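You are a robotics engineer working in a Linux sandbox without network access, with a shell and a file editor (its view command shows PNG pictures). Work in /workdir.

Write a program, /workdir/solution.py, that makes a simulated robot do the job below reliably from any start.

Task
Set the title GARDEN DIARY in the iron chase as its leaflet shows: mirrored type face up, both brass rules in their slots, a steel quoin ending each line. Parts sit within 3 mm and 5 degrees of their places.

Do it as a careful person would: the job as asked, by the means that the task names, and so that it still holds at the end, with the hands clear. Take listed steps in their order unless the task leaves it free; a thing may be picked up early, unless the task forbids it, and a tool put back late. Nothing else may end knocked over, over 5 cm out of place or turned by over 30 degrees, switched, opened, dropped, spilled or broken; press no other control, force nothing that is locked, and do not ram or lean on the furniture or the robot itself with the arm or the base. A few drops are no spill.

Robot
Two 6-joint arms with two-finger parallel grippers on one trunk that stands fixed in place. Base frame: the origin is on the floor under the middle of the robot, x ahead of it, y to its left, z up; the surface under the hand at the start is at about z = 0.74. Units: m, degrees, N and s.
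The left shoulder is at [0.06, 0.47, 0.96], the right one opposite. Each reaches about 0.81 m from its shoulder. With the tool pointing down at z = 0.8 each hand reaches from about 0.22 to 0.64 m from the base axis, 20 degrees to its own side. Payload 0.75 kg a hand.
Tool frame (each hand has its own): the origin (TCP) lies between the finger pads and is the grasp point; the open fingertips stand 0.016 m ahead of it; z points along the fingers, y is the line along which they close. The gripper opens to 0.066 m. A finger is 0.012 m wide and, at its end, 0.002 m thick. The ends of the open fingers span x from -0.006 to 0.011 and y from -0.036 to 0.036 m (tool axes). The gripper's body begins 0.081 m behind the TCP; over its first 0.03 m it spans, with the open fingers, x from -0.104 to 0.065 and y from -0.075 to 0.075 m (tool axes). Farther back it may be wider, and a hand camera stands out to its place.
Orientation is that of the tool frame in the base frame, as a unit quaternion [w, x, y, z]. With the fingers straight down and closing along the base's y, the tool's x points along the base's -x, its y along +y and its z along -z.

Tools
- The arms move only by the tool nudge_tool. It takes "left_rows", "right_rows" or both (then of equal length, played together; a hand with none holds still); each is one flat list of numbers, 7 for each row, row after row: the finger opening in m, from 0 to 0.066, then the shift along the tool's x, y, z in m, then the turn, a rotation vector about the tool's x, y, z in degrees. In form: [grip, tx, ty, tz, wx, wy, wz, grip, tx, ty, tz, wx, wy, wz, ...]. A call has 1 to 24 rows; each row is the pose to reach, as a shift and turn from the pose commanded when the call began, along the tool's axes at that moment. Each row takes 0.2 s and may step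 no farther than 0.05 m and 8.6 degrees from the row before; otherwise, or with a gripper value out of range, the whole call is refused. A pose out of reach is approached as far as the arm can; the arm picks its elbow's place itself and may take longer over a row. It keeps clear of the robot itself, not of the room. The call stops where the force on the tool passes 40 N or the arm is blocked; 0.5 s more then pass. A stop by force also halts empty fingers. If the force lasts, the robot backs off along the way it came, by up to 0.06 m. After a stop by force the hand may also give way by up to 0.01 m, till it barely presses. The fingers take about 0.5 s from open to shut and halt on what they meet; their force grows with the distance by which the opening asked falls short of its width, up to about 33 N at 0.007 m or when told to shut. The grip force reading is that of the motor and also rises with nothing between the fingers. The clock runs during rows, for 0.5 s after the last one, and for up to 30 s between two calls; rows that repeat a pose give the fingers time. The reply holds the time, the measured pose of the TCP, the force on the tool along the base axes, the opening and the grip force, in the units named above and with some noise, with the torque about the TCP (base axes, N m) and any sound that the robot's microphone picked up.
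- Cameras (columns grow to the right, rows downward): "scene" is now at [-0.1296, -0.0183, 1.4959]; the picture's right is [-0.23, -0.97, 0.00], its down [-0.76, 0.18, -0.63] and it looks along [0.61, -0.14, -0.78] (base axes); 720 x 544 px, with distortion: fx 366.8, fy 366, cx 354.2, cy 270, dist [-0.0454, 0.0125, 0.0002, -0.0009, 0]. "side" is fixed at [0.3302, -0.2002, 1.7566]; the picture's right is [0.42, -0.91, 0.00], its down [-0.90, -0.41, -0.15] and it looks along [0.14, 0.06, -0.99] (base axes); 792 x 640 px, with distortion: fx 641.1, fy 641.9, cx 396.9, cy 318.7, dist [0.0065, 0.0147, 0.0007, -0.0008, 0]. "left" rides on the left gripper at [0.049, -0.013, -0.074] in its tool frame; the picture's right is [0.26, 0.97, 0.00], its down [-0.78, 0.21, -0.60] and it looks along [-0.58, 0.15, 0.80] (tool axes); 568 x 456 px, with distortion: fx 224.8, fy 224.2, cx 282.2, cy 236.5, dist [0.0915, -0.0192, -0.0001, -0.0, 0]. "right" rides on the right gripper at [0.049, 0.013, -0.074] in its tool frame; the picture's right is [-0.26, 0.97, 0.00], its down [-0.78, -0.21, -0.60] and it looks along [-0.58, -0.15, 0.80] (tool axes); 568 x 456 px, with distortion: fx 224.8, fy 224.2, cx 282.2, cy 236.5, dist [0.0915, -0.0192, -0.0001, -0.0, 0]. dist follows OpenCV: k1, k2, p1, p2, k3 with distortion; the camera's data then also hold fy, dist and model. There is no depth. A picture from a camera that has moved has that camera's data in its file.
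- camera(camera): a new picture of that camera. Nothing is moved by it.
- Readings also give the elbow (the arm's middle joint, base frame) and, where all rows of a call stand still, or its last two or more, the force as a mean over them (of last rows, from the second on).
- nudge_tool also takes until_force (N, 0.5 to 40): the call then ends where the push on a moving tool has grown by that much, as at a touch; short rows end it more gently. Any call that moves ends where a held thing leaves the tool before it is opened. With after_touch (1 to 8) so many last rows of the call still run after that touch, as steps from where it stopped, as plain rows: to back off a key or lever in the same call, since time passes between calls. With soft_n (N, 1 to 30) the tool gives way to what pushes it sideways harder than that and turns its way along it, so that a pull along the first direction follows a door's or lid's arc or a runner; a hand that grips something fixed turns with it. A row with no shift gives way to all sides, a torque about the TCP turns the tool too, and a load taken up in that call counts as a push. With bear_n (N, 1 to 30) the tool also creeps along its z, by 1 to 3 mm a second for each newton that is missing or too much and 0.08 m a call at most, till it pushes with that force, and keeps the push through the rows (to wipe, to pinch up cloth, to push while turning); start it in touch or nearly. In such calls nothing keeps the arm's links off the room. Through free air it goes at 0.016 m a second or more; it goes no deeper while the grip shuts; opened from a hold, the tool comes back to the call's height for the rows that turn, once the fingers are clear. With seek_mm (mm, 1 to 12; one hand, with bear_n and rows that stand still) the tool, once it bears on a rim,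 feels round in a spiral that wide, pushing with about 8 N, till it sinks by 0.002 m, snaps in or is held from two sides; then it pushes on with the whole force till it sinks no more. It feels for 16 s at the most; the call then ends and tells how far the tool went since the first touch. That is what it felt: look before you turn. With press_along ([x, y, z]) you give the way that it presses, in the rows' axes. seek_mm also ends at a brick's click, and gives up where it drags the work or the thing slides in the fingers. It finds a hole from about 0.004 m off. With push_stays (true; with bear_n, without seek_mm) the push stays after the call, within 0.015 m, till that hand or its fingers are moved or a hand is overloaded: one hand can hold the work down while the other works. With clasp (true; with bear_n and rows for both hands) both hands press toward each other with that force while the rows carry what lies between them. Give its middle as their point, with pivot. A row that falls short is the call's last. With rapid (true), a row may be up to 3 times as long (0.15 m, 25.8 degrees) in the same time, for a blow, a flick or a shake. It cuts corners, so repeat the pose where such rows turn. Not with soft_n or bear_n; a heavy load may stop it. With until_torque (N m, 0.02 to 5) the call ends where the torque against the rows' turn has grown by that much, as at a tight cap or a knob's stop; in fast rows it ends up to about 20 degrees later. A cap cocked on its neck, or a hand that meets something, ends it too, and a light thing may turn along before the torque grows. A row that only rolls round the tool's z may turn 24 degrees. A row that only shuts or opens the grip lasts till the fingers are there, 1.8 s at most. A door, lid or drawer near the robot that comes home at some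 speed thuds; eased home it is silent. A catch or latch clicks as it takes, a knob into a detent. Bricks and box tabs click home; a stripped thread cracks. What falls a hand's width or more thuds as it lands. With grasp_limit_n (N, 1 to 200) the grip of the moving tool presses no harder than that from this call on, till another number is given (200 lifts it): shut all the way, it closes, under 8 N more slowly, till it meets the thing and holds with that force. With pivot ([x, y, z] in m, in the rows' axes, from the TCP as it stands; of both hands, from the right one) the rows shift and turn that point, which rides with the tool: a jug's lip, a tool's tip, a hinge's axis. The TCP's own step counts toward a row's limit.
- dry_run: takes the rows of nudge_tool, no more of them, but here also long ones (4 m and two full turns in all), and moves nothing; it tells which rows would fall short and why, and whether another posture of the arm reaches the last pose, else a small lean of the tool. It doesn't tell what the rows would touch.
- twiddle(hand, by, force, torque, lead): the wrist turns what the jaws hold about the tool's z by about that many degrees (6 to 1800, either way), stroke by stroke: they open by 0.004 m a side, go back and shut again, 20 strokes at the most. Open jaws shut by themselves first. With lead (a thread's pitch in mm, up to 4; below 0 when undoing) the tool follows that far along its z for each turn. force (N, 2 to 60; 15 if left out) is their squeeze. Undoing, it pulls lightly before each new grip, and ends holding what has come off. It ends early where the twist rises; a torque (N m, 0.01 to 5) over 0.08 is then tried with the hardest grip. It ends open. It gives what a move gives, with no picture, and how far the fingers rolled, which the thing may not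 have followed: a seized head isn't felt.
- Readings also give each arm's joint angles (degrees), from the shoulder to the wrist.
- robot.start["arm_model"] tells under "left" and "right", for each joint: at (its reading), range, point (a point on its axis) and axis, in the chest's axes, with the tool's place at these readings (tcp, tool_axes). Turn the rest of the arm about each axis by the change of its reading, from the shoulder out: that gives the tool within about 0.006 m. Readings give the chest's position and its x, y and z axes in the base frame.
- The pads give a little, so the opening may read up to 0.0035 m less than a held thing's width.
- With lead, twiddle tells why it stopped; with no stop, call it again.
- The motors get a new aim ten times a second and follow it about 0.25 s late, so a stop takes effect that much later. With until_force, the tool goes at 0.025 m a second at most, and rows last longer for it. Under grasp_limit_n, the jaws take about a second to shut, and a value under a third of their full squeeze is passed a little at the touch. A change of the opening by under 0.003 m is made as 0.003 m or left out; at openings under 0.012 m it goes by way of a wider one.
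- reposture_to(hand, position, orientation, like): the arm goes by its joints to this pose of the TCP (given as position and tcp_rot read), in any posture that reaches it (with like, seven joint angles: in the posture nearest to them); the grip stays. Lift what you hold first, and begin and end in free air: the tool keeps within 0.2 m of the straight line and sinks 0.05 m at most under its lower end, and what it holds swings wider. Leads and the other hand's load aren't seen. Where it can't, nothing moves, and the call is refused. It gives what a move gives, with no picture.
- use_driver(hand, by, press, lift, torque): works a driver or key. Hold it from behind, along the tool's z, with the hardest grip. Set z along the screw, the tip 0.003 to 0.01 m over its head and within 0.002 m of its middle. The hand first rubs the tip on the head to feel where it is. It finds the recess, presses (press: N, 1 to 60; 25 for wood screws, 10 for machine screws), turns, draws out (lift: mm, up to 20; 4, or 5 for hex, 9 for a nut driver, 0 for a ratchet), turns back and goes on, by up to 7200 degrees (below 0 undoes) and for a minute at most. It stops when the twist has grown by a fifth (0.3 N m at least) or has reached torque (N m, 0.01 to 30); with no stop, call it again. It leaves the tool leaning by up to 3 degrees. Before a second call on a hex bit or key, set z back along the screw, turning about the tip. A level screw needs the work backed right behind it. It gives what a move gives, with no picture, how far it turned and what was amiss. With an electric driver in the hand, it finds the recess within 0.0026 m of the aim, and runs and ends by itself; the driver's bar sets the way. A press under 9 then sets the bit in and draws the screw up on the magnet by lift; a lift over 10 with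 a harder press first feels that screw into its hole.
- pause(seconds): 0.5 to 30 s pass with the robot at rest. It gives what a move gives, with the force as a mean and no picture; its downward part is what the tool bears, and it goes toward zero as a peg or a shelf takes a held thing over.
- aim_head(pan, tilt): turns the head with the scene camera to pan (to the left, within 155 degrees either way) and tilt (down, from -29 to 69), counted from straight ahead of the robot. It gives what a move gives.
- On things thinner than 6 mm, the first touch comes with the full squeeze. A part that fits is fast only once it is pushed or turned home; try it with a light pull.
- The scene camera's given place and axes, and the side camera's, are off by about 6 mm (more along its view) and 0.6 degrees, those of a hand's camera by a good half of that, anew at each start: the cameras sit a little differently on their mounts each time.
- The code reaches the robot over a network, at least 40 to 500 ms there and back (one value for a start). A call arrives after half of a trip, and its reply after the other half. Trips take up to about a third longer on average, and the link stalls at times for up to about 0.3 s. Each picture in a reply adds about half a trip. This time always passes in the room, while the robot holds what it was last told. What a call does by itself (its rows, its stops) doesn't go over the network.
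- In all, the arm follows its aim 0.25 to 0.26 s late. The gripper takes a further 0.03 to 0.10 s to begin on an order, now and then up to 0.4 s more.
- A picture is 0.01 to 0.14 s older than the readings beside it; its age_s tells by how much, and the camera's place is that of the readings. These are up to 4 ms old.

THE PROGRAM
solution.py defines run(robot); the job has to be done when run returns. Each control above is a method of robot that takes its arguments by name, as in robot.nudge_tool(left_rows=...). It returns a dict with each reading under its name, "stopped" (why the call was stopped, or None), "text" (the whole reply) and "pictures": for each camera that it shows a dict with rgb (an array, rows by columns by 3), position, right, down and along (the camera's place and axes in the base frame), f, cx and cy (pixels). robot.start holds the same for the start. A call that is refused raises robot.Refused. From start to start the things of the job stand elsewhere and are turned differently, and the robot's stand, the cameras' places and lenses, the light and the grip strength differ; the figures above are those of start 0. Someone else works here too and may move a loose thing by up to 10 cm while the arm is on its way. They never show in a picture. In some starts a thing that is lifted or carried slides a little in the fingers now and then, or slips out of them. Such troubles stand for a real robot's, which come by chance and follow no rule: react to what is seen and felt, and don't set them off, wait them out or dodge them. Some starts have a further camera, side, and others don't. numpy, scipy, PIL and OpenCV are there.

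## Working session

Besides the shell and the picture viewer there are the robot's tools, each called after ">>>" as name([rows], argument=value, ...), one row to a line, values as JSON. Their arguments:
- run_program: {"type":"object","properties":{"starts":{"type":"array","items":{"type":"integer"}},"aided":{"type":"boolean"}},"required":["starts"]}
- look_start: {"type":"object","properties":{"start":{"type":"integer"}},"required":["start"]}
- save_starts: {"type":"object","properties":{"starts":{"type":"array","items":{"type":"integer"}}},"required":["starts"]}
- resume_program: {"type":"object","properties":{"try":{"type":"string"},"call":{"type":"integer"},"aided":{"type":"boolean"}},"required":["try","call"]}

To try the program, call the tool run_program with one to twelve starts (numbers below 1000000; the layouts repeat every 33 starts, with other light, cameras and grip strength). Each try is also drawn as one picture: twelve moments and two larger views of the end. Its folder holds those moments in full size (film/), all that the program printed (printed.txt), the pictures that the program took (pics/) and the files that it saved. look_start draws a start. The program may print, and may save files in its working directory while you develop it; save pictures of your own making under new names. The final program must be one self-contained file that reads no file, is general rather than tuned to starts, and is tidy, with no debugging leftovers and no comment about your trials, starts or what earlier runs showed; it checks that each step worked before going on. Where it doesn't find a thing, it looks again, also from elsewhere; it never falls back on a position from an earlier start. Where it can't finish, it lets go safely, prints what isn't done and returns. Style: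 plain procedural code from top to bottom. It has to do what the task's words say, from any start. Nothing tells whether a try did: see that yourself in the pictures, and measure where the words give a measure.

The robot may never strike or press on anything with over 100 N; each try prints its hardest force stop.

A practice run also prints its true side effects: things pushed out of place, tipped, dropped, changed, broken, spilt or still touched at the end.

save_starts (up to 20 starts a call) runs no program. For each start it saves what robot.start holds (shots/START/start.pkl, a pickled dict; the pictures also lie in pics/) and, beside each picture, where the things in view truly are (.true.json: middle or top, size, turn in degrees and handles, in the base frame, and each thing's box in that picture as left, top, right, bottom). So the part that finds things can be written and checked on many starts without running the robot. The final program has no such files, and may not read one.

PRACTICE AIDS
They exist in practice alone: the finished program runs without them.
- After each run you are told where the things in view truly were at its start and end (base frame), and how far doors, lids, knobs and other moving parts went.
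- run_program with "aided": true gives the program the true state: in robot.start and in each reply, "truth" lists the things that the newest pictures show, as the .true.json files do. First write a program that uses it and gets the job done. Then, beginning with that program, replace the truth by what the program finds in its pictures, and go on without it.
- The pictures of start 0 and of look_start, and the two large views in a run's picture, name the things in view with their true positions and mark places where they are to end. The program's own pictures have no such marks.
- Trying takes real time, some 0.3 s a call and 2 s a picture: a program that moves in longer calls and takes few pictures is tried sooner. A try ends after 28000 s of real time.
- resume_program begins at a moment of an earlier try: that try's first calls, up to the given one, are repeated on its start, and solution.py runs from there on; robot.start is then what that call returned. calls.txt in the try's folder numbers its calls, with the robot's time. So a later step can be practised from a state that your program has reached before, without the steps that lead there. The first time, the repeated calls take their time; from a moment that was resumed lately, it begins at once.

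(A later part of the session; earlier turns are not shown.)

```bash
cd /workdir && ls && wc -l src/*.py
```

```text
build.sh
dev
pics
runs
shots
solution.py
src
start0
tmp
   81 src/00_head.py
   90 src/10_geometry.py
  195 src/20_models.py
   90 src/30_find.py
  280 src/40_arm.py
  197 src/50_survey.py
  147 src/60_handling.py
   83 src/65_righting.py
  126 src/70_chase.py
  136 src/80_setting.py
   99 src/90_run.py
 1524 total
```

```bash
cd /workdir && cat src/00_head.py src/10_geometry.py src/20_models.py
```

```text
"""Sets the title GARDEN DIARY in the iron chase: mirrored type, two brass rules and two steel quoins.

The head camera finds the chase and the trays. Each arm calibrates itself on the type that its own camera sees.
The right hand draws the chase into its reach and sets every part; what it cannot reach, a hand first brings to a
clear spot on the table. Lengths are in metres and angles in degrees, except joint angles and twists (radians).
"""
import functools
import itertools

import cv2
import numpy as np
from scipy.ndimage import gaussian_filter1d, maximum_filter
from scipy.optimize import least_squares
from scipy.spatial.transform import Rotation

# The title as the leaflet shows it. Mirrored type runs from the right end of a line to the left.
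LINES = (("G", "A", "R", "D", "E", "N", "quoin"), ("leaf", "D", "I", "A", "R", "Y", "leaf", "quoin"))

# The parts' bodies (along the line, across it, height) and the outlines of their reliefs in tenths of a millimetre.
WIDTHS = {"G": 0.0244, "A": 0.0275, "R": 0.0199, "D": 0.0229, "E": 0.0183, "N": 0.0261, "I": 0.0129, "Y": 0.0215,
          "leaf": 0.0170, "quoin": 0.0220}
SIZE = {**{kind: (width, 0.032, 0.0206) for kind, width in WIDTHS.items()},
        "quoin": (0.022, 0.032, 0.021), "rule": (0.150, 0.008, 0.023), "fallen rule": (0.150, 0.023, 0.008)}
LETTERS, RULES = tuple("GARDENIY"), ("rule", "fallen rule")
EITHER_WAY = ("N", "I", "leaf", "quoin", *RULES)   # these look the same after a half turn
RELIEF = 0.0024
GLYPHS = {
    "G": "-84 121 -59 131 -25 139 24 137 65 121 94 89 110 42 113 -19 100 -75 77 -107 51 -127 13 -137 -40 -135 -91 "
         "-121 -92 -35 -111 -26 -110 -11 -15 -11 -15 -26 -41 -33 -40 -109 -19 -115 6 -114 28 -105 45 -83 59 -42 60 "
         "23 51 70 31 104 -5 115 -42 109 -66 93 -69 61 -85 58",
    "A": "-26 138 26 138 109 -113 126 -122 126 -137 54 -137 57 -122 84 -115 63 -48 -25 -48 -47 -115 -23 -122 -20 "
         "-137 -127 -137 -127 -123 -109 -115 / 17 87 57 -23 -18 -23",
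    "R": "-15 137 87 137 89 121 69 111 69 -113 87 -122 88 -137 8 -137 11 -121 30 -115 29 -21 10 -25 -34 -137 -89 "
         "-137 -86 -121 -69 -114 -29 -19 -52 8 -60 47 -58 88 -45 118 / 30 113 29 1 -5 5 -19 28 -20 86 -8 109",
    "D": "-17 137 101 137 103 122 78 110 78 -113 101 -121 103 -136 -23 -137 -58 -123 -84 -97 -101 -43 -103 32 -91 "
         "82 -75 106 -52 126 / 29 113 29 -113 -13 -113 -34 -99 -47 -69 -51 -18 -50 34 -44 65 -33 89 -11 108",
    "E": "-70 138 80 138 79 121 59 112 59 -113 79 -122 81 -138 -78 -137 -81 -60 -69 -61 -58 -112 15 -113 16 -10 "
         "-27 -10 -34 -39 -46 -41 -46 44 -34 44 -28 16 16 15 15 112 -50 111 -58 67 -70 67",
    "N": "-117 137 -37 136 -39 120 -68 112 -67 -34 43 136 121 137 118 120 92 111 91 -115 117 -123 117 -138 38 -137 "
         "42 -123 70 -115 69 75 -68 -135 -90 -139 -89 111 -117 121",
    "I": "-53 135 50 137 49 119 27 112 27 -116 49 -122 49 -137 -52 -137 -50 -122 -25 -114 -25 111 -50 120",
    "Y": "-97 139 -32 138 -35 122 -55 112 -16 5 23 112 1 121 0 139 93 140 96 122 77 113 21 -27 21 -112 48 -121 52 "
         "-137 -55 -138 -52 -121 -25 -113 -24 -27 -77 111 -97 123",
    "leaf": "0 133 47 70 67 -1 47 -74 0 -135 -46 -72 -64 0 -45 71",
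}

# The chase: distances from its middle, and heights over the table.
OUTER, INNER = (0.0960, 0.0799), (0.0820, 0.0668)
CHANNEL, SLOT, SLOT_END = (0.01105, 0.0438), (0.0581, 0.0668), 0.0757
BED, STRIP, FRAME = 0.006, 0.0157, 0.016
TABLE, TABLE_EDGE = 0.74, 0.23
SLAB = (0.198, 0.772, 0.829)   # what the arms stand on, with a margin: its front, underside and top
TRAY, TRAY_FLOOR, TRAY_RIM = (0.290, 0.228), 0.004, 0.011

# Rough colours, as (top, side) for the solids. The sides of steel mirror the ground.
TABLE_COLOUR, TRAY_COLOUR = (195, 150, 90), (105, 68, 45)
BOXWOOD, INK, GREEN = ((200, 160, 95), (125, 92, 46)), ((70, 66, 62), (40, 35, 30)), ((70, 120, 55), (35, 60, 28))
STEEL, BRASS = ((190, 186, 180), None), ((175, 125, 32), (78, 42, 8))
IRON, FURNITURE = ((75, 72, 68), (26, 25, 23)), ((130, 82, 52), (50, 28, 14))
BED_COLOURS = ((185, 178, 160), (40, 40, 40))

# A finger in the tool's frame, y counted outward from the opening: five points round the outline of its end
# (inner face, tip, back), and points that enclose the rest of it.
FINGER_END = np.array([[-10.0, 2.3, -10.0], [-1.05, -0.1, 15.6], [8.9, -0.1, 15.6], [8.9, 2.0, 15.6], [14.1, 12.8, -10.0]]) / 1000
FINGER_ROOT = np.array([[-34, 7, -75], [22, 6, -48], [22, 30, -48], [22, 30, -75], [22, 6, -75]]) / 1000
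KNUCKLE = np.array([[x, y, z] for x in (-5, 29) for y in (5, 30) for z in (-42, -62)]) / 1000
CAMERA_BROW = np.array([[66, y, -61] for y in range(-36, 37, 12)]) / 1000   # the camera's foremost edge
HAND_BODY = np.array([[x, y, z] for x in (-104, -60, -20, 20, 65) for y in (-75, -35, 0, 35, 75) for z in (-81, -111)]) / 1000
PINCH = np.array([0.004, 0.0, 0.0156])   # the middle between the fingertips' edges
OPEN = 0.066

HANDS = ("right", "left")
PARK = {"right": (0.28, -0.48, 1.01), "left": (0.30, 0.45, 1.0)}    # out of the head camera's way
ASIDE = {"right": (0.36, -0.38, 0.88), "left": (0.34, 0.30, 0.92)}   # out of the other hand's way
CARRY = TABLE + 0.068   # height of the fingertips between two places
HOVER = 0.035           # how far over a grasp the hand takes its last look
GRIP_HEIGHT = 0.0132    # fingertips over the foot of a held part
DOWN = np.diag([-1.0, 1.0, -1.0, 1.0])   # fingers straight down, the camera on the robot's side

ARMS = {}    # for each hand: its model, its calibration and its present state
WORLD = {}   # the robot, and what is known of the table
# ---------------------------------------------------------------- geometry

def turn(vector):
    """Rotation matrix of a rotation vector in radians."""
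    return cv2.Rodrigues(np.array(vector, float))[0]


def about(axis, degrees):
    return turn(np.eye(3)["xyz".index(axis)] * np.radians(degrees))


def pose(rotation=np.eye(3), position=(0, 0, 0)):
    T = np.eye(4)
    T[:3, :3], T[:3, 3] = rotation, position
    return T


def shift(x=0.0, y=0.0, z=0.0):
    return pose(position=(x, y, z))


def spin(axis, degrees):
    return pose(about(axis, degrees))


def flat(x, y, z, yaw=0.0):
    return pose(about("z", yaw), (x, y, z))


def yaw_of(T):
    return np.degrees(np.arctan2(T[1, 0] - T[0, 1], T[0, 0] + T[1, 1]))


def lean_of(T):
    return np.degrees(np.arccos(np.clip(T[2, 2], -1, 1)))


def wrap(degrees, period=360.0):
    return (degrees + period / 2) % period - period / 2


def inverse(T):
    return pose(T[:3, :3].T, -T[:3, :3].T @ T[:3, 3])


def apply(T, points):
    return np.asarray(points) @ T[:3, :3].T + T[:3, 3]


def twist(T):
    """A pose as six numbers: its shift and its rotation vector."""
    return np.r_[T[:3, 3], Rotation.from_matrix(T[:3, :3]).as_rotvec()]


def untwist(six):
    return pose(turn(six[3:]), six[:3])


def apart(A, B):
    """Distance between two poses, seen from above."""
    return np.linalg.norm(A[:2, 3] - B[:2, 3])


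def squared_up(matrix):
    u, _, v = np.linalg.svd(matrix)
    return u @ v


def project(view, points):
    """Pixels of points that are given in the camera's frame."""
    depth = np.maximum(points[..., 2], 1e-4)
    x, y = points[..., 0] / depth, points[..., 1] / depth
    k1, k2, p1, p2, k3 = view["dist"]
    r2 = np.minimum(x * x + y * y, 3.5)
    scale = 1 + r2 * (k1 + r2 * (k2 + r2 * k3))
    return np.stack([view["f"] * (x * scale + 2 * p1 * x * y + p2 * (r2 + 2 * x * x)) + view["cx"],
                     view["fy"] * (y * scale + 2 * p2 * x * y + p1 * (r2 + 2 * y * y)) + view["cy"]], -1)


def rays(view, pixels):
    """Directions of pixels in the camera's frame."""
    lens = np.array([[view["f"], 0, view["cx"]], [0, view["fy"], view["cy"]], [0, 0, 1]])
    plane = cv2.undistortPointsIter(np.array(pixels, float).reshape(-1, 1, 2), lens, np.array(view["dist"], float),
                                    None, None, (cv2.TERM_CRITERIA_COUNT, 10, 0)).reshape(-1, 2)
    return np.c_[plane, np.ones(len(plane))]


def sample(image, pixels, outside=0):
    pixels = pixels.astype(np.float32)
    return cv2.remap(image, pixels[..., 0], pixels[..., 1], cv2.INTER_LINEAR, borderValue=outside)
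# ---------------------------------------------------------------- models of the things

def block(low, high, colours, relief=None):
    """A box with a top and a side colour; a relief is a box cut to the outline of a glyph."""
    low, high = np.array(low, float), np.array(high, float)
    return dict(T=shift(*(low + high) / 2), half=(high - low) / 2, colours=colours, relief=relief)


def placed(model, T):
    return [dict(box, T=T @ box["T"]) for box in model]


def glyph_outlines(kind):
    return [np.array(loop.split(), float).reshape(-1, 2) * 1e-4 for loop in GLYPHS[kind].split("/")]


@functools.cache
def glyph_stencil(kind):
    """The glyph as a picture of 0.1 mm pixels, indexed by [y, x], its middle at [200, 200]."""
    loops = [np.round(loop * 1e4 + 200).astype(np.int32) for loop in glyph_outlines(kind)]
    return cv2.fillPoly(np.zeros((401, 401), np.uint8), loops, 1)


def part_model(kind):
    """A part's frame has its origin in the middle of the foot, x along the line and y toward the glyph's head."""
    x, y, z = SIZE[kind]
    body = block([-x / 2, -y / 2, 0], [x / 2, y / 2, z], BOXWOOD if kind in GLYPHS else BRASS if kind in RULES else STEEL)
    if kind not in GLYPHS:
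        return [body]
    return [body, block([-x / 2, -y / 2, z], [x / 2, y / 2, z + RELIEF], GREEN if kind == "leaf" else INK, kind)]


def chase_model():
    """The chase's frame has its origin on the table under its middle, x along the lines and y toward the first line."""
    model = [block([-INNER[0], -INNER[1], 0], [*INNER, BED], BED_COLOURS),
             block([-INNER[0], -CHANNEL[0], 0], [INNER[0], CHANNEL[0], STRIP], FURNITURE),
             block([INNER[0], -OUTER[1], 0], [*OUTER, FRAME], IRON),
             block([-INNER[0], INNER[1], 0], [INNER[0], OUTER[1], FRAME], IRON),
             block([-INNER[0], CHANNEL[1], 0], [INNER[0], SLOT[0], STRIP], FURNITURE),
             block([SLOT_END, SLOT[0], 0], [INNER[0], SLOT[1], STRIP], FURNITURE),
             block([-INNER[0], SLOT[0], 0], [-SLOT_END, SLOT[1], STRIP], FURNITURE)]
    return model + placed(model[2:], spin("z", 180))


def tray_model():
    return [block([-TRAY[0] / 2, -TRAY[1] / 2, 0], [TRAY[0] / 2, TRAY[1] / 2, TRAY_RIM], (TRAY_COLOUR, TRAY_COLOUR))]


def cast(eye, directions, model, ground):
    """The colours that rays from the eye meet in a model, and after how many of their lengths."""
    nearest = np.full(len(directions), np.inf)
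    colours = np.tile(np.array(ground, float), (len(directions), 1))
    for box in model:
        start, along = apply(inverse(box["T"]), eye), directions @ box["T"][:3, :3] + 1e-12
        middle, reach = -start / along, box["half"] / np.abs(along)
        entries = middle - reach
        entry, leave = entries.max(1), (middle + reach).min(1)
        hit = np.flatnonzero((entry < leave) & (entry > 0) & (entry < nearest))
        side = entries[hit, 2] < entry[hit]
        if box["relief"]:
            depths = np.linspace(entry[hit], leave[hit], 5)
            cells = np.round((start[:2] + depths[..., None] * along[hit, :2]) * 1e4).astype(int) + 200
            inside = glyph_stencil(box["relief"])[cells[..., 1], cells[..., 0]] > 0
            hit, side = hit[inside.any(0)], (side | ~inside[0])[inside.any(0)]
        nearest[hit] = entry[hit]
        top, flank = box["colours"]
        colours[hit] = np.where(side[:, None], flank or 0.7 * np.array(ground), top)
    return colours, nearest


def edge_points(model, spacing):
    """Points along all edges of a model, and the edges' directions there."""
    points, directions = [], []
    for box in model:
        x, y, z = box["half"]
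        loops = glyph_outlines(box["relief"]) if box["relief"] else [np.array([[x, y], [-x, y], [-x, -y], [x, -y]])]
        edges = [([*a, level], [*b, level]) for loop in loops for a, b in zip(loop, np.roll(loop, 1, 0)) for level in (z, -z)]
        if not box["relief"]:
            edges += [([*corner, z], [*corner, -z]) for corner in loops[0]]
        for a, b in apply(box["T"], np.array(edges)):
            length = np.linalg.norm(b - a)
            count = int(length / spacing + 0.3)
            points += [a + (b - a) * (i + 0.5) / count for i in range(count)]
            directions += [(b - a) / length] * count
    return np.array(points), np.array(directions)


# ---------------------------------------------------------------- fitting a model to a picture

PROFILE = 3.0   # pixels on each side of an edge that are compared


def brightness(colours):
    return np.log(colours[..., 0] + 25)


def greyness(colours):
    """High on iron, steel and ink, low on wood."""
    return (colours[..., 2] + 8) / (colours[..., 0] + 8)


def inkiness(colours):
    """High on a type's relief and low on its body, also where the ink glares or the picture is too bright."""
    return greyness(colours) - colours[..., 0] / 120


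def goldenness(colours):
    return (colours[..., 1] - colours[..., 2]) / (colours[..., 1] + 15)


def yellowness(colours):
    """High on brass, also where it glares."""
    return np.maximum(goldenness(colours), (colours[..., 1] - 150) / 130)


def outlined(colours, model):
    """What shows a model's edges best: its colours, or of a metal, which mirrors the room, only the hue."""
    hue = {BRASS: yellowness, STEEL: greyness}.get(model[0]["colours"])
    return colours if hue is None else 300 * np.maximum(hue(colours), 0)[..., None]


def match_edges(view, T, edges, scene, ground, reach):
    """Finds a model's visible edges within reach pixels of where the pose T (in the camera's frame) puts them.

    Returns the indices of the points sought, which of them were found, their pixels and the edges' normals there."""
    points, directions = edges
    seen = apply(T, points)
    pixels = project(view, seen)
    along = project(view, apply(T, points + 1e-4 * directions)) - pixels
    along /= np.linalg.norm(along, axis=1, keepdims=True) + 1e-12
    normals = np.c_[-along[:, 1], along[:, 0]]
    back = inverse(T)

    def across(keep, offsets):
        return pixels[keep, None] + np.asarray(offsets)[None, :, None] * normals[keep, None]

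    def expected(keep, offsets):
        colours, depths = cast(back[:3, 3], rays(view, across(keep, offsets)) @ back[:3, :3].T, scene, ground)
        return outlined(colours.reshape(len(keep), -1, 3), scene), depths.reshape(len(keep), -1)

    keep = np.flatnonzero((seen[:, 2] > 0.02) & (np.hypot(seen[:, 0], seen[:, 1]) < 1.7 * seen[:, 2]))
    if len(keep):
        keep = keep[sample(view["open"], across(keep, [-PROFILE - 1, 0, PROFILE + 1])).min(1) > 0]
    if len(keep):
        colours, depths = expected(keep, [-0.35, 0.35])
        keep = keep[(np.ptp(colours, axis=1).max(1) > 25) & (depths.max(1) > seen[keep, 2] - 0.002)]
    if not len(keep):
        return keep, keep > 0, pixels[:0], normals[:0]
    wanted = expected(keep, np.arange(-PROFILE - 2, PROFILE + 2.01, 0.25) + 1e-3)[0]
    wanted = np.sqrt(gaussian_filter1d(wanted ** 2, 4.0, axis=1))[:, 8:-8:2].transpose(0, 2, 1)
    wanted -= wanted.mean(2, keepdims=True)
    line = across(keep, np.arange(-PROFILE - reach, PROFILE + reach + 0.01, 0.5))
    real = outlined(sum(sample(view["image"], line + side * along[keep, None]) for side in (-1, 0, 1)) / 3, scene)
    real = np.lib.stride_tricks.sliding_window_view(real, wanted.shape[2], axis=1)
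    real = real - real.mean(3, keepdims=True)
    strength = np.sqrt((wanted ** 2).sum((1, 2)))[:, None] + 1e-6
    score = np.einsum("kscw,kcw->ks", real, wanted) / strength / np.sqrt((real ** 2).sum((2, 3)) + (0.15 * strength) ** 2)
    best = score[:, 1:-1].argmax(1) + 1
    before, peak, after = (score[np.arange(len(keep)), best + i] for i in (-1, 0, 1))
    offset = (best + np.clip(0.5 * (before - after) / np.minimum(before - 2 * peak + after, -1e-9), -1, 1)) * 0.5 - reach
    good = (peak > 0.75) & (peak >= before) & (peak >= after)
    return keep, good, (pixels[keep] + offset[:, None] * normals[keep])[good], normals[keep][good]


def fit_model(view, guess, model, leeway, reaches, around=(), ground=TABLE_COLOUR, spacing=0.0015):
    """Refines a model's pose in the camera's frame; leeway is how far the guess may be off, as a twist.

    Returns the pose with its information matrix, the visible points of the edges, and which and how many of them agree."""
    edges, T = edge_points(model, spacing), guess
    prior = np.diag(1 / np.square(leeway))
    for reach in reaches:
        sought, agree, pixels, normals = match_edges(view, T, edges, [*model, *around], ground, reach)
        points = edges[0][sought[agree]]
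        if len(points) < 8:
            T, agree, information = guess, agree & False, np.zeros((6, 6))
            break

        def misses(T):
            return ((project(view, apply(T, points)) - pixels) * normals).sum(1)

        for _ in range(5):
            miss = misses(T)
            slope = np.stack([(misses(T @ untwist(step)) - miss) / 1e-5 for step in np.eye(6) * 1e-5], 1)
            spread = max(0.6, 0.4 * (reach - 1), 1.5 * np.median(np.abs(miss)))
            weight = 1 / (1 + (miss / spread) ** 2) ** 2 / spread ** 2
            information = slope.T @ (slope * weight[:, None])
            T = T @ untwist(-np.linalg.solve(information + prior, slope.T @ (weight * miss) + prior @ twist(inverse(guess) @ T)))
        agree[agree] = np.abs(misses(T)) < 0.8
    return dict(T=T, information=information, points=edges[0][sought], directions=edges[1][sought], agree=agree,
                count=int(agree.sum()), share=agree.sum() / max(1, len(agree)))


def share_of(fit, chosen):
    """The share of some of a fit's points that agree; a handful counts for little."""
    return fit["agree"][chosen].sum() / (chosen.sum() + 2)
```

>>> resume_program(try="024_start182", call=376)

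```text
start 182: the program ran to its end; ended at 1520 s after 363 calls; force stops 0; side effects: none; picture: runs/028_start182/film.png
truly, at the start (base frame, m): iron chase middle [0.466, -0.163, 0.748], turned -91.0 degrees; letter g type middle [0.522, 0.107, 0.756], turned -90.0 degrees; letter a type middle [0.408, -0.366, 0.756], turned -77.0 degrees; letter r type middle [0.594, 0.059, 0.756], turned -92.0 degrees; letter d type middle [0.49, -0.395, 0.756], turned -66.0 degrees; letter e type middle [0.45, 0.155, 0.756], turned -82.0 degrees; letter n type middle [0.361, -0.439, 0.756], turned -72.0 degrees; leaf ornament middle [0.379, -0.49, 0.756], turned -78.0 degrees; letter d type middle [0.459, 0.048, 0.756], turned -86.0 degrees; letter i type middle [0.472, -0.344, 0.756], turned -67.0 degrees; letter a type middle [0.518, 0.161, 0.756], turned -84.0 degrees; letter r type middle [0.443, -0.468, 0.756], turned -73.0 degrees; letter y type middle [0.454, 0.101, 0.756], turned -85.0 degrees; leaf ornament middle [0.426, -0.417, 0.756], turned -73.0 degrees; brass rule middle [0.48, -0.508, 0.756], turned 19.0 degrees; steel quoin middle [0.527, 0.053, 0.755], turned -89.0 degrees
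truly, at the end (base frame, m): iron chase middle [0.466, -0.163, 0.748], turned -91.0 degrees; letter g type middle [0.492, -0.233, 0.758], turned -91.0 degrees; letter a type middle [0.493, -0.207, 0.758], turned -91.0 degrees; letter r type middle [0.439, -0.153, 0.758], turned -91.0 degrees; letter d type middle [0.494, -0.162, 0.758], turned -91.0 degrees; letter e type middle [0.494, -0.141, 0.758], turned -91.0 degrees; letter n type middle [0.495, -0.119, 0.758], turned -91.0 degrees; leaf ornament middle [0.437, -0.236, 0.758], turned -91.0 degrees; letter d type middle [0.438, -0.215, 0.758], turned -91.0 degrees; letter i type middle [0.438, -0.197, 0.758], turned -91.0 degrees; letter a type middle [0.439, -0.177, 0.758], turned -91.0 degrees; letter r type middle [0.493, -0.183, 0.758], turned -91.0 degrees; letter y type middle [0.44, -0.133, 0.758], turned -91.0 degrees; leaf ornament middle [0.44, -0.113, 0.758], turned -90.0 degrees; brass rule middle [0.529, -0.164, 0.758], turned 89.0 degrees; steel quoin middle [0.495, -0.092, 0.757], turned -91.0 degrees
15 True
Traceback (most recent call last):
  File "solution.py", line 1595, in run
    try: fn(rec)
         ~~^^^^^
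  File "solution.py", line 1608, in run
    hold = fetch('quoin')
  File "solution.py", line 1579, in f
    r = fn(*a, **kw)
  File "solution.py", line 1473, in fetch
    raise Trouble(f"no {kind} was found within reach")
<run_path>.Trouble: no quoin was found within reach

calls 739 pics 126 real 486 cpu 88
```

```bash
cd /workdir && cat src/30_find.py src/40_arm.py
```

```text
# ---------------------------------------------------------------- finding things in a picture

def grid(xs, ys, z):
    return np.stack([*np.meshgrid(xs, ys), np.full((len(ys), len(xs)), z)], -1)


def overhead(view, xs, ys, z):
    """A level plane as seen from straight above, indexed by [y, x], and where the picture shows it."""
    points = apply(inverse(view["T"]), grid(xs, ys, z))
    pixels = project(view, points)
    shown = (sample(view["open"], pixels) > 0) & (np.hypot(points[..., 0], points[..., 1]) < 1.7 * points[..., 2])
    return sample(view["image"], pixels), shown


@functools.cache
def templates(kind, step):
    """A thing from above at many turns: its feature, the turns, the patterns and the weights of their pixels."""
    if kind == "chase":
        model, feature, rim, turns = chase_model(), greyness, 0.012, np.arange(0, 180, 3.0)
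    elif kind == "tray":
        model, feature, rim, turns = tray_model(), brightness, 0.024, np.arange(0, 180, 3.0)
    elif kind in GLYPHS:
        model, feature, rim, turns = part_model(kind), inkiness, -0.0003, np.arange(0, 360, 10.0)
    elif kind == "quoin":
        model, feature, rim, turns = part_model(kind), greyness, 0.006, np.arange(0, 180, 7.5)
    else:
        model, feature, rim, turns = part_model(kind), yellowness, 0.010, np.arange(0, 180, 2.0)
    half = np.max([np.abs(box["T"][:2, 3]) + box["half"][:2] for box in model], 0) + rim
    radius = int(np.linalg.norm(half) / step) + 1
    fine = np.arange(-3 * radius, 3 * radius + 1) * step / 3
    points = grid(fine, fine, 0.0)
    colours = cast(np.array([0, 0, 10.0]), points.reshape(-1, 3) - [0, 0, 10.0], model, TABLE_COLOUR)[0]
    weight = (np.abs(points[..., :2]) < half).all(-1).astype(np.float32)
    if kind == "chase":
        weight[(colours.reshape(points.shape) == BED_COLOURS[0]).all(-1) & (np.abs(points[..., 1]) < SLOT[0])] = 0
    pattern = feature(colours.reshape(points.shape)).astype(np.float32)
    both = cv2.GaussianBlur(np.dstack([pattern * weight, weight]), (0, 0), 1.6)
    cells = grid(fine[::3], fine[::3], 0.0)
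    turned = np.array([sample(both, (cells @ about("z", yaw))[..., :2] * 3 / step + 3 * radius) for yaw in turns])
    weights = (turned[..., 1] > 0.75).reshape(len(turns), -1).astype(np.float32)
    patterns = (turned[..., 0] / np.maximum(turned[..., 1], 0.1)).reshape(len(turns), -1)
    patterns = (patterns - (patterns * weights).sum(1, keepdims=True) / weights.sum(1, keepdims=True)) * weights
    return feature, turns, patterns / np.linalg.norm(patterns, axis=1, keepdims=True), weights


def scan(view, kinds, xs, ys, z, least):
    """Template search on a level plane. Returns the local best matches as (score, kind, x, y, yaw), best first."""
    step = round(xs[1] - xs[0], 5)
    colours, shown = overhead(view, xs, ys, z)
    matches = []
    if not shown.any():
        return matches
    for kind in kinds:
        feature, turns, patterns, weights = templates(kind, step)
        image = feature(colours)
        image = np.where(shown, image - np.median(image[shown]), 0).astype(np.float32)
        size = int(round(patterns.shape[1] ** 0.5))
        spread = cv2.blur(image ** 2, (size // 2, size // 2)) - cv2.blur(image, (size // 2, size // 2)) ** 2
        if kind in (*RULES, "quoin"):
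            worth = image > 0.18
        else:
            worth = spread > 0.1 ** 2 if kind in GLYPHS else shown
        rows, columns = np.nonzero(worth & shown)
        windows = np.lib.stride_tricks.sliding_window_view(np.pad(image, size // 2), (size, size))
        best, which = np.zeros(image.shape), np.zeros(image.shape, int)
        for first in range(0, len(rows), 1000):
            at = rows[first:first + 1000], columns[first:first + 1000]
            patches = windows[at].reshape(len(at[0]), -1)
            area = weights.sum(1)
            variance = patches ** 2 @ weights.T - (patches @ weights.T) ** 2 / area
            score = patches @ patterns.T / np.sqrt(np.maximum(variance, 0) + area * 0.03 ** 2)
            best[at], which[at] = score.max(1), score.argmax(1)
        peaks = np.argwhere((best > least + 0.1 * (kind in GLYPHS)) & (best == maximum_filter(best, max(5, size // 3))))
        matches += [(best[i, j], kind, xs[j], ys[i], turns[which[i, j]]) for i, j in peaks]
    return sorted(matches, reverse=True)


def finger_points(points, side, opening):
    return (points + [0, opening / 2, 0]) * [1, side, 1]


def past_fingers(view, mount, opening, margin):
    """The pixels of a hand's camera that its fingers leave free."""
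    free = np.ones(view["rgb"].shape[:2], np.uint8)
    for side in (-1, 1):
        for piece in (np.vstack([FINGER_END, FINGER_ROOT]), KNUCKLE):
            corners = apply(inverse(mount), finger_points(piece, side, opening))
            lines = np.linspace(corners[:, None], corners[None], 6).reshape(-1, 3)
            cv2.fillConvexPoly(free, cv2.convexHull(project(view, lines).round().astype(np.int32)), 0)
    return cv2.erode(free, np.ones((2 * margin + 1,) * 2, np.uint8), borderValue=0)
# ---------------------------------------------------------------- the arms

JOINTS = [0, 1, 3, 4, 5, 6]   # the six real ones among the seven readings


def camera_pose(picture):
    return pose(squared_up(np.array([picture["right"], picture["down"], picture["along"]]).T), picture["position"])


def set_up_arm(start, hand):
    model = start["arm_model"][hand]
    chest = pose(squared_up(np.array(start["chest axes"]).T), start["chest position"])
    axes = np.array(model["axis"])[JOINTS] @ chest[:3, :3].T
    zero = np.radians(model["at"])[JOINTS]
    home = chest @ pose(squared_up(np.array(model["tool_axes"]).T), model["tcp"])
    mount = inverse(home) @ camera_pose(start["pictures"][hand])
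    ARMS[hand] = dict(points=apply(chest, np.array(model["point"])[JOINTS]), zero=zero, home=home,
                      axes=axes / np.linalg.norm(axes, axis=1, keepdims=True), given_mount=mount,
                      mount=mount, offsets=np.zeros(6), sense=np.sign(axes[0, 2]), q=zero, aim=home,
                      opening=OPEN, gap=start[hand + "_finger_gap"])


def forward(arm, q):
    """The tool's pose at the joint angles q, and its Jacobian."""
    T, axes, points = np.eye(4), [], []
    for axis, point, angle in zip(arm["axes"], arm["points"], q - arm["zero"]):
        axes.append(T[:3, :3] @ axis)
        points.append(apply(T, point))
        rotation = turn(axis * angle)
        T = T @ pose(rotation, point - rotation @ point)
    T = T @ arm["home"]
    return T, np.vstack([np.cross(axes, T[:3, 3] - np.array(points)).T, np.array(axes).T])


def backward(arm, T, q):
    """The joint angles near q that bring the tool to T, or as near as they can."""
    for _ in range(25):
        here, jacobian = forward(arm, q)
        miss = np.r_[T[:3, 3] - here[:3, 3], Rotation.from_matrix(T[:3, :3] @ here[:3, :3].T).as_rotvec()]
        if np.abs(miss).max() < 1e-6:
            break
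        step = np.linalg.solve(jacobian.T @ jacobian + 1e-6 * np.eye(6), jacobian.T @ miss)
        q = q + step * min(1, 0.4 / np.abs(step).max())
        q[2] = max(q[2], 0.3)
    return q


def tool_pose(hand):
    """Where the tool truly is."""
    arm = ARMS[hand]
    return forward(arm, arm["q"] + arm["offsets"])[0]


def from_shoulder(hand, point):
    """Distance and bearing of a point from a shoulder, seen from above."""
    x, y = np.asarray(point)[:2] - ARMS[hand]["points"][0, :2]
    return np.hypot(x, y), np.degrees(np.arctan2(y, x))


def posture(hand, T):
    """The joint readings at which the tool is truly at T, with the elbow up."""
    arm = ARMS[hand]
    bearing = from_shoulder(hand, T[:3, 3])[1]
    usual = [arm["sense"] * bearing, 35, 70, 0, 75, arm["sense"] * (bearing - yaw_of(T @ DOWN))]
    q = backward(arm, T, np.radians(usual)) - arm["offsets"]
    q[5] = wrap(q[5], 2 * np.pi)
    return q


def clear_of_room(T):
    """Whether a hand at this pose keeps off the wall and off the robot's slab."""
    fingers = [finger_points(piece, side, 0.05) for piece in (FINGER_END, FINGER_ROOT, KNUCKLE) for side in (-1, 1)]
    x, y, z = apply(T, np.vstack([*fingers, CAMERA_BROW, HAND_BODY])).T
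    return y.min() > WORLD["wall"] + 0.025 and not np.any((x < SLAB[0]) & (SLAB[1] < z) & (z < SLAB[2]))


def reachable(hand, T, spare=0.0):
    """Whether the arm takes this pose freely and well inside its joints' ranges; spare is a further margin in degrees."""
    arm = ARMS[hand]
    if from_shoulder(hand, T[:3, 3] - 0.2 * T[:3, 2])[0] > 0.62 or not clear_of_room(T):
        return False
    q = posture(hand, T)
    met = np.linalg.norm(forward(arm, q + arm["offsets"])[0][:3, 3] - T[:3, 3]) < 1e-3
    _, shoulder, elbow, twisted, bent, rolled = np.degrees(q)
    return bool(met and shoulder < 67 - spare and 34 + 2 * spare < elbow < 150 and abs(twisted) < 100
                and 15 < bent < 122 and abs(rolled) < 171 - 2 * spare)


def lag_limits(hand, q):
    """How far the joints rest from their aims: after turning forward, and after turning back."""
    reach = from_shoulder(hand, forward(ARMS[hand], q)[0][:3, 3])[0]
    return np.radians([[-0.18, 0.35, -0.3, -0.2, -0.25, -0.25], [0.18, 0.4 + 3.3 * reach, 0.45, 0.2, 0.25, 0.3]])


def take_readings(reply):
    for hand, arm in ARMS.items():
        w, x, y, z = reply[hand + "_tcp_rot"]
        read = pose(Rotation.from_quat([x, y, z, w]).as_matrix(), reply[hand + "_position"])
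        arm["q"] = backward(arm, read, np.radians(reply[hand + "_joint angles"])[JOINTS])
        arm["gap"] = reply[hand + "_finger_gap"]


def send(hand, aims):
    """Plays the motors' aims as rows. Returns whether all of them ran."""
    arm = ARMS[hand]
    steps, last = [], arm["aim"]
    for aim in aims:
        step = twist(inverse(last) @ aim)
        count = int(max(np.linalg.norm(step[:3]) / 0.048, np.linalg.norm(step[3:]) / np.radians(8.2))) + 1
        steps += [last @ untwist(step * (i + 1) / count) for i in range(count)]
        last = aim
    for first in range(0, len(steps), 20):
        chunk = steps[first:first + 20]
        rows = [[arm["opening"], *twist(inverse(arm["aim"]) @ aim) * np.repeat([1, 180 / np.pi], 3)] for aim in chunk]
        reply = WORLD["robot"].nudge_tool(**{hand + "_rows": np.ravel(rows).tolist()})
        take_readings(reply)
        arm["aim"] = chunk[-1]
        if reply["stopped"] or "short by" in reply["text"]:
            arm["aim"] = forward(arm, arm["q"])[0]
            return False
    return True


def line_to(hand, begin, target, stride):
    """Postures along a straight line from the posture begin to a true pose, the wrist's joints turning evenly."""
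    arm = ARMS[hand]
    begin, end = begin + arm["offsets"], posture(hand, target) + arm["offsets"]
    stages = [forward(arm, q)[0] for q in np.linspace(begin, end, 5)]
    swing = sum(np.linalg.norm(twist(inverse(a) @ b)[3:]) for a, b in zip(stages, stages[1:]))
    origin, goal = stages[0][:3, 3], target[:3, 3]
    count = int(max(np.linalg.norm(goal - origin) / stride, np.degrees(swing) / 7.6)) + 1
    return [backward(arm, pose(forward(arm, q)[0][:3, :3], position), q) - arm["offsets"]
            for q, position in zip(np.linspace(begin, end, count + 1), np.linspace(origin, goal, count + 1))][1:]


def move(hand, *targets, opening=None, stride=0.035, dwell=0):
    """Takes the tool through the true poses given, leading each joint by its friction. Returns whether it ran on."""
    arm = ARMS[hand]
    if opening is not None:
        arm["opening"] = float(np.clip(opening, 0, OPEN))
    path = [arm["q"]]
    for target in targets:
        path += line_to(hand, path[-1], target, stride)
    led = np.ptp(path, axis=0) > np.radians(0.1)
    lag, aims = arm["q"] - backward(arm, arm["aim"], arm["q"]), []
    for before, q in zip(path, path[1:]):
        lag = np.clip(lag - 25 * (q - before) * led, *lag_limits(hand, q))
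        aims.append(forward(arm, q - lag)[0])
    aims = aims or [arm["aim"]]
    return send(hand, aims + aims[-1:] * dwell)


def off_by(hand, T):
    """How far the tool is from a pose, a degree counted as 1.2 mm."""
    miss = twist(inverse(T) @ tool_pose(hand))
    return max(np.linalg.norm(miss[:3]), 0.07 * np.linalg.norm(miss[3:]))


def learn_aim(hand, T):
    """After a move through free air to T: what it missed by tells where the motors truly aim."""
    arm = ARMS[hand]
    miss = arm["q"] - posture(hand, T)
    arm["aim"] = forward(arm, backward(arm, arm["aim"], arm["q"]) + miss - 0.4 * np.clip(miss, -0.01, 0.01))[0]


def settle(hand, T, tolerance):
    """Brings the tool to rest at T, each time from above, so that friction acts alike. Returns whether it is there."""
    for _ in range(4):
        if not move(hand, *(shift(z=z) @ T for z in (0.02, 0.02, 0.015, 0.01, 0.006, 0.003, 0))) or off_by(hand, T) > 0.007:
            return False
        learn_aim(hand, T)
        if off_by(hand, T) < tolerance:
            break
    return off_by(hand, T) < 2 * tolerance


def lifted(T):
    """A pose raised, if need be, to the height at which the fingers pass over everything on the table."""
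    return shift(z=max(0, CARRY + 0.0004 * (180 - lean_of(T)) - apply(T, PINCH)[2])) @ T


def travel(hand, T, opening=None):
    """Goes up, over and down to a pose in free air, once the other hand is aside. Returns whether it got there."""
    if WORLD["working"] not in (hand, None):
        park(WORLD["working"], ASIDE)
    WORLD["working"] = hand
    for _ in range(3):
        up, over = lifted(tool_pose(hand)), lifted(T)
        if not move(hand, up, up, over, over, T, opening=opening, dwell=1):
            return False
        learn_aim(hand, T)
        if off_by(hand, T) < 0.012:
            return True
    return False


def park(hand, place=PARK):
    travel(hand, shift(*place[hand]) @ DOWN)
    WORLD["working"] = None


# ---------------------------------------------------------------- the cameras

def look(camera):
    """A new picture, with the camera's best known pose T and the pixels that show the room."""
    view = dict(WORLD["robot"].camera(camera=camera)["pictures"][camera], camera=camera)
    view["image"] = view["rgb"].astype(np.float32)
    if camera in ARMS:
        arm = ARMS[camera]
        arm["q"] = view["q"] = backward(arm, camera_pose(view) @ inverse(arm["given_mount"]), arm["q"])
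        view["gap"] = arm["gap"]
        return aligned(view)
    return dict(view, T=camera_pose(view), open=np.ones(view["rgb"].shape[:2], np.uint8))


def aligned(view):
    """A hand's picture under the arm's present calibration."""
    arm = ARMS[view["camera"]]
    return dict(view, T=forward(arm, view["q"] + arm["offsets"])[0] @ arm["mount"],
                open=past_fingers(view, arm["mount"], view["gap"], 2))


def measure_mount(views):
    """Finds the camera's place on its hand from the outline of the fingers. Returns whether that outline was met."""
    arm, view = ARMS[views[0]["camera"]], views[0]
    light = np.log(cv2.GaussianBlur(np.max([v["image"].max(2) for v in views], 0), (0, 0), 0.7) + 40)
    points, ahead, inside = [], [], []
    for side in (-1, 1):
        corners = finger_points(FINGER_END, side, view["gap"])
        for a, b, shares in ((0, 1, np.linspace(0.05, 0.92, 10)), (1, 2, np.linspace(0.25, 0.75, 6)), (4, 3, np.linspace(0.3, 0.92, 10))):
            points += [corners[a] + share * (corners[b] - corners[a]) for share in shares]
            ahead += [corners[a] + (share + 0.01) * (corners[b] - corners[a]) for share in shares]
            inside += [corners.mean(0)] * len(shares)

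    def pixels(error, points):
        return project(view, apply(inverse(arm["given_mount"] @ untwist(error)), points))

    error, leeway = np.zeros(6), np.array([0.003, 0.003, 0.005, 0.005, 0.005, 0.005])
    for reach in (20, 12, 8, 5, 3):
        at = pixels(error, points)
        normals = (pixels(error, ahead) - at) @ [[0, 1], [-1, 0]]
        normals *= (np.sign(((at - pixels(error, inside)) * normals).sum(1)) / np.linalg.norm(normals, axis=1))[:, None]
        steps = np.arange(-reach, reach + 0.1, 0.25)
        slope = gaussian_filter1d(sample(light, at[:, None] + steps[None, :, None] * normals[:, None]), 2, axis=1, order=1)
        found = at + steps[slope.argmax(1), None] * normals
        error = least_squares(lambda e: np.r_[((pixels(e, points) - found) * normals).sum(1), e / leeway], error,
                              x_scale=leeway, loss="cauchy", f_scale=max(1, reach / 4)).x
    met = np.mean(np.abs(((pixels(error, points) - found) * normals).sum(1)) < 1) > 0.75
    if met:
        arm["mount"] = arm["given_mount"] @ untwist(error)
    return met


def calibrate(hand, sightings):
    """Fits the joints' zero errors so that each upright landmark stands at one place in all pictures.

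    A sighting is (view, fit, name of the landmark, height of its foot). Returns the typical miss in metres."""
    arm = ARMS[hand]
    names = sorted({name for _, _, name, _ in sightings})
    first = {name: view["T"] @ fit["T"] for view, fit, name, _ in sightings}
    floor = np.diag(np.square([0.0004] * 3 + [0.004] * 3))
    weights = [np.linalg.cholesky(np.linalg.inv(4 * np.linalg.inv(fit["information"] + np.eye(6)) + floor)).T
               for _, fit, _, _ in sightings]

    def misses(x):
        mount = arm["mount"] @ untwist(x[6:12])
        cameras = {id(view): view for view, _, _, _ in sightings}
        cameras = {key: forward(arm, view["q"] + x[:6])[0] @ mount for key, view in cameras.items()}
        places = dict(zip(names, x[12:].reshape(-1, 3)))
        return [twist(inverse(cameras[id(view)] @ fit["T"]) @ flat(*places[name][:2], z, np.degrees(places[name][2])))
                for view, fit, name, z in sightings]

    leeway = np.r_[np.radians([2.5] * 6), 0.0004, 0.0004, 0.0006, 0.004, 0.004, 0.004]
    x = np.r_[arm["offsets"], np.zeros(6), np.ravel([[*first[name][:2, 3], np.radians(yaw_of(first[name]))] for name in names])]
    for loss in ("soft_l1", "cauchy"):
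        x = least_squares(lambda x: np.r_[np.ravel([w @ m for w, m in zip(weights, misses(x))]), x[:12] / leeway], x,
                          loss=loss, f_scale=2.0, x_scale="jac", max_nfev=30).x
    typical = np.median(np.linalg.norm(np.array(misses(x))[:, :2], axis=1))
    arm["offsets"], arm["mount"] = x[:6], arm["mount"] @ untwist(x[6:12])
    return typical
```

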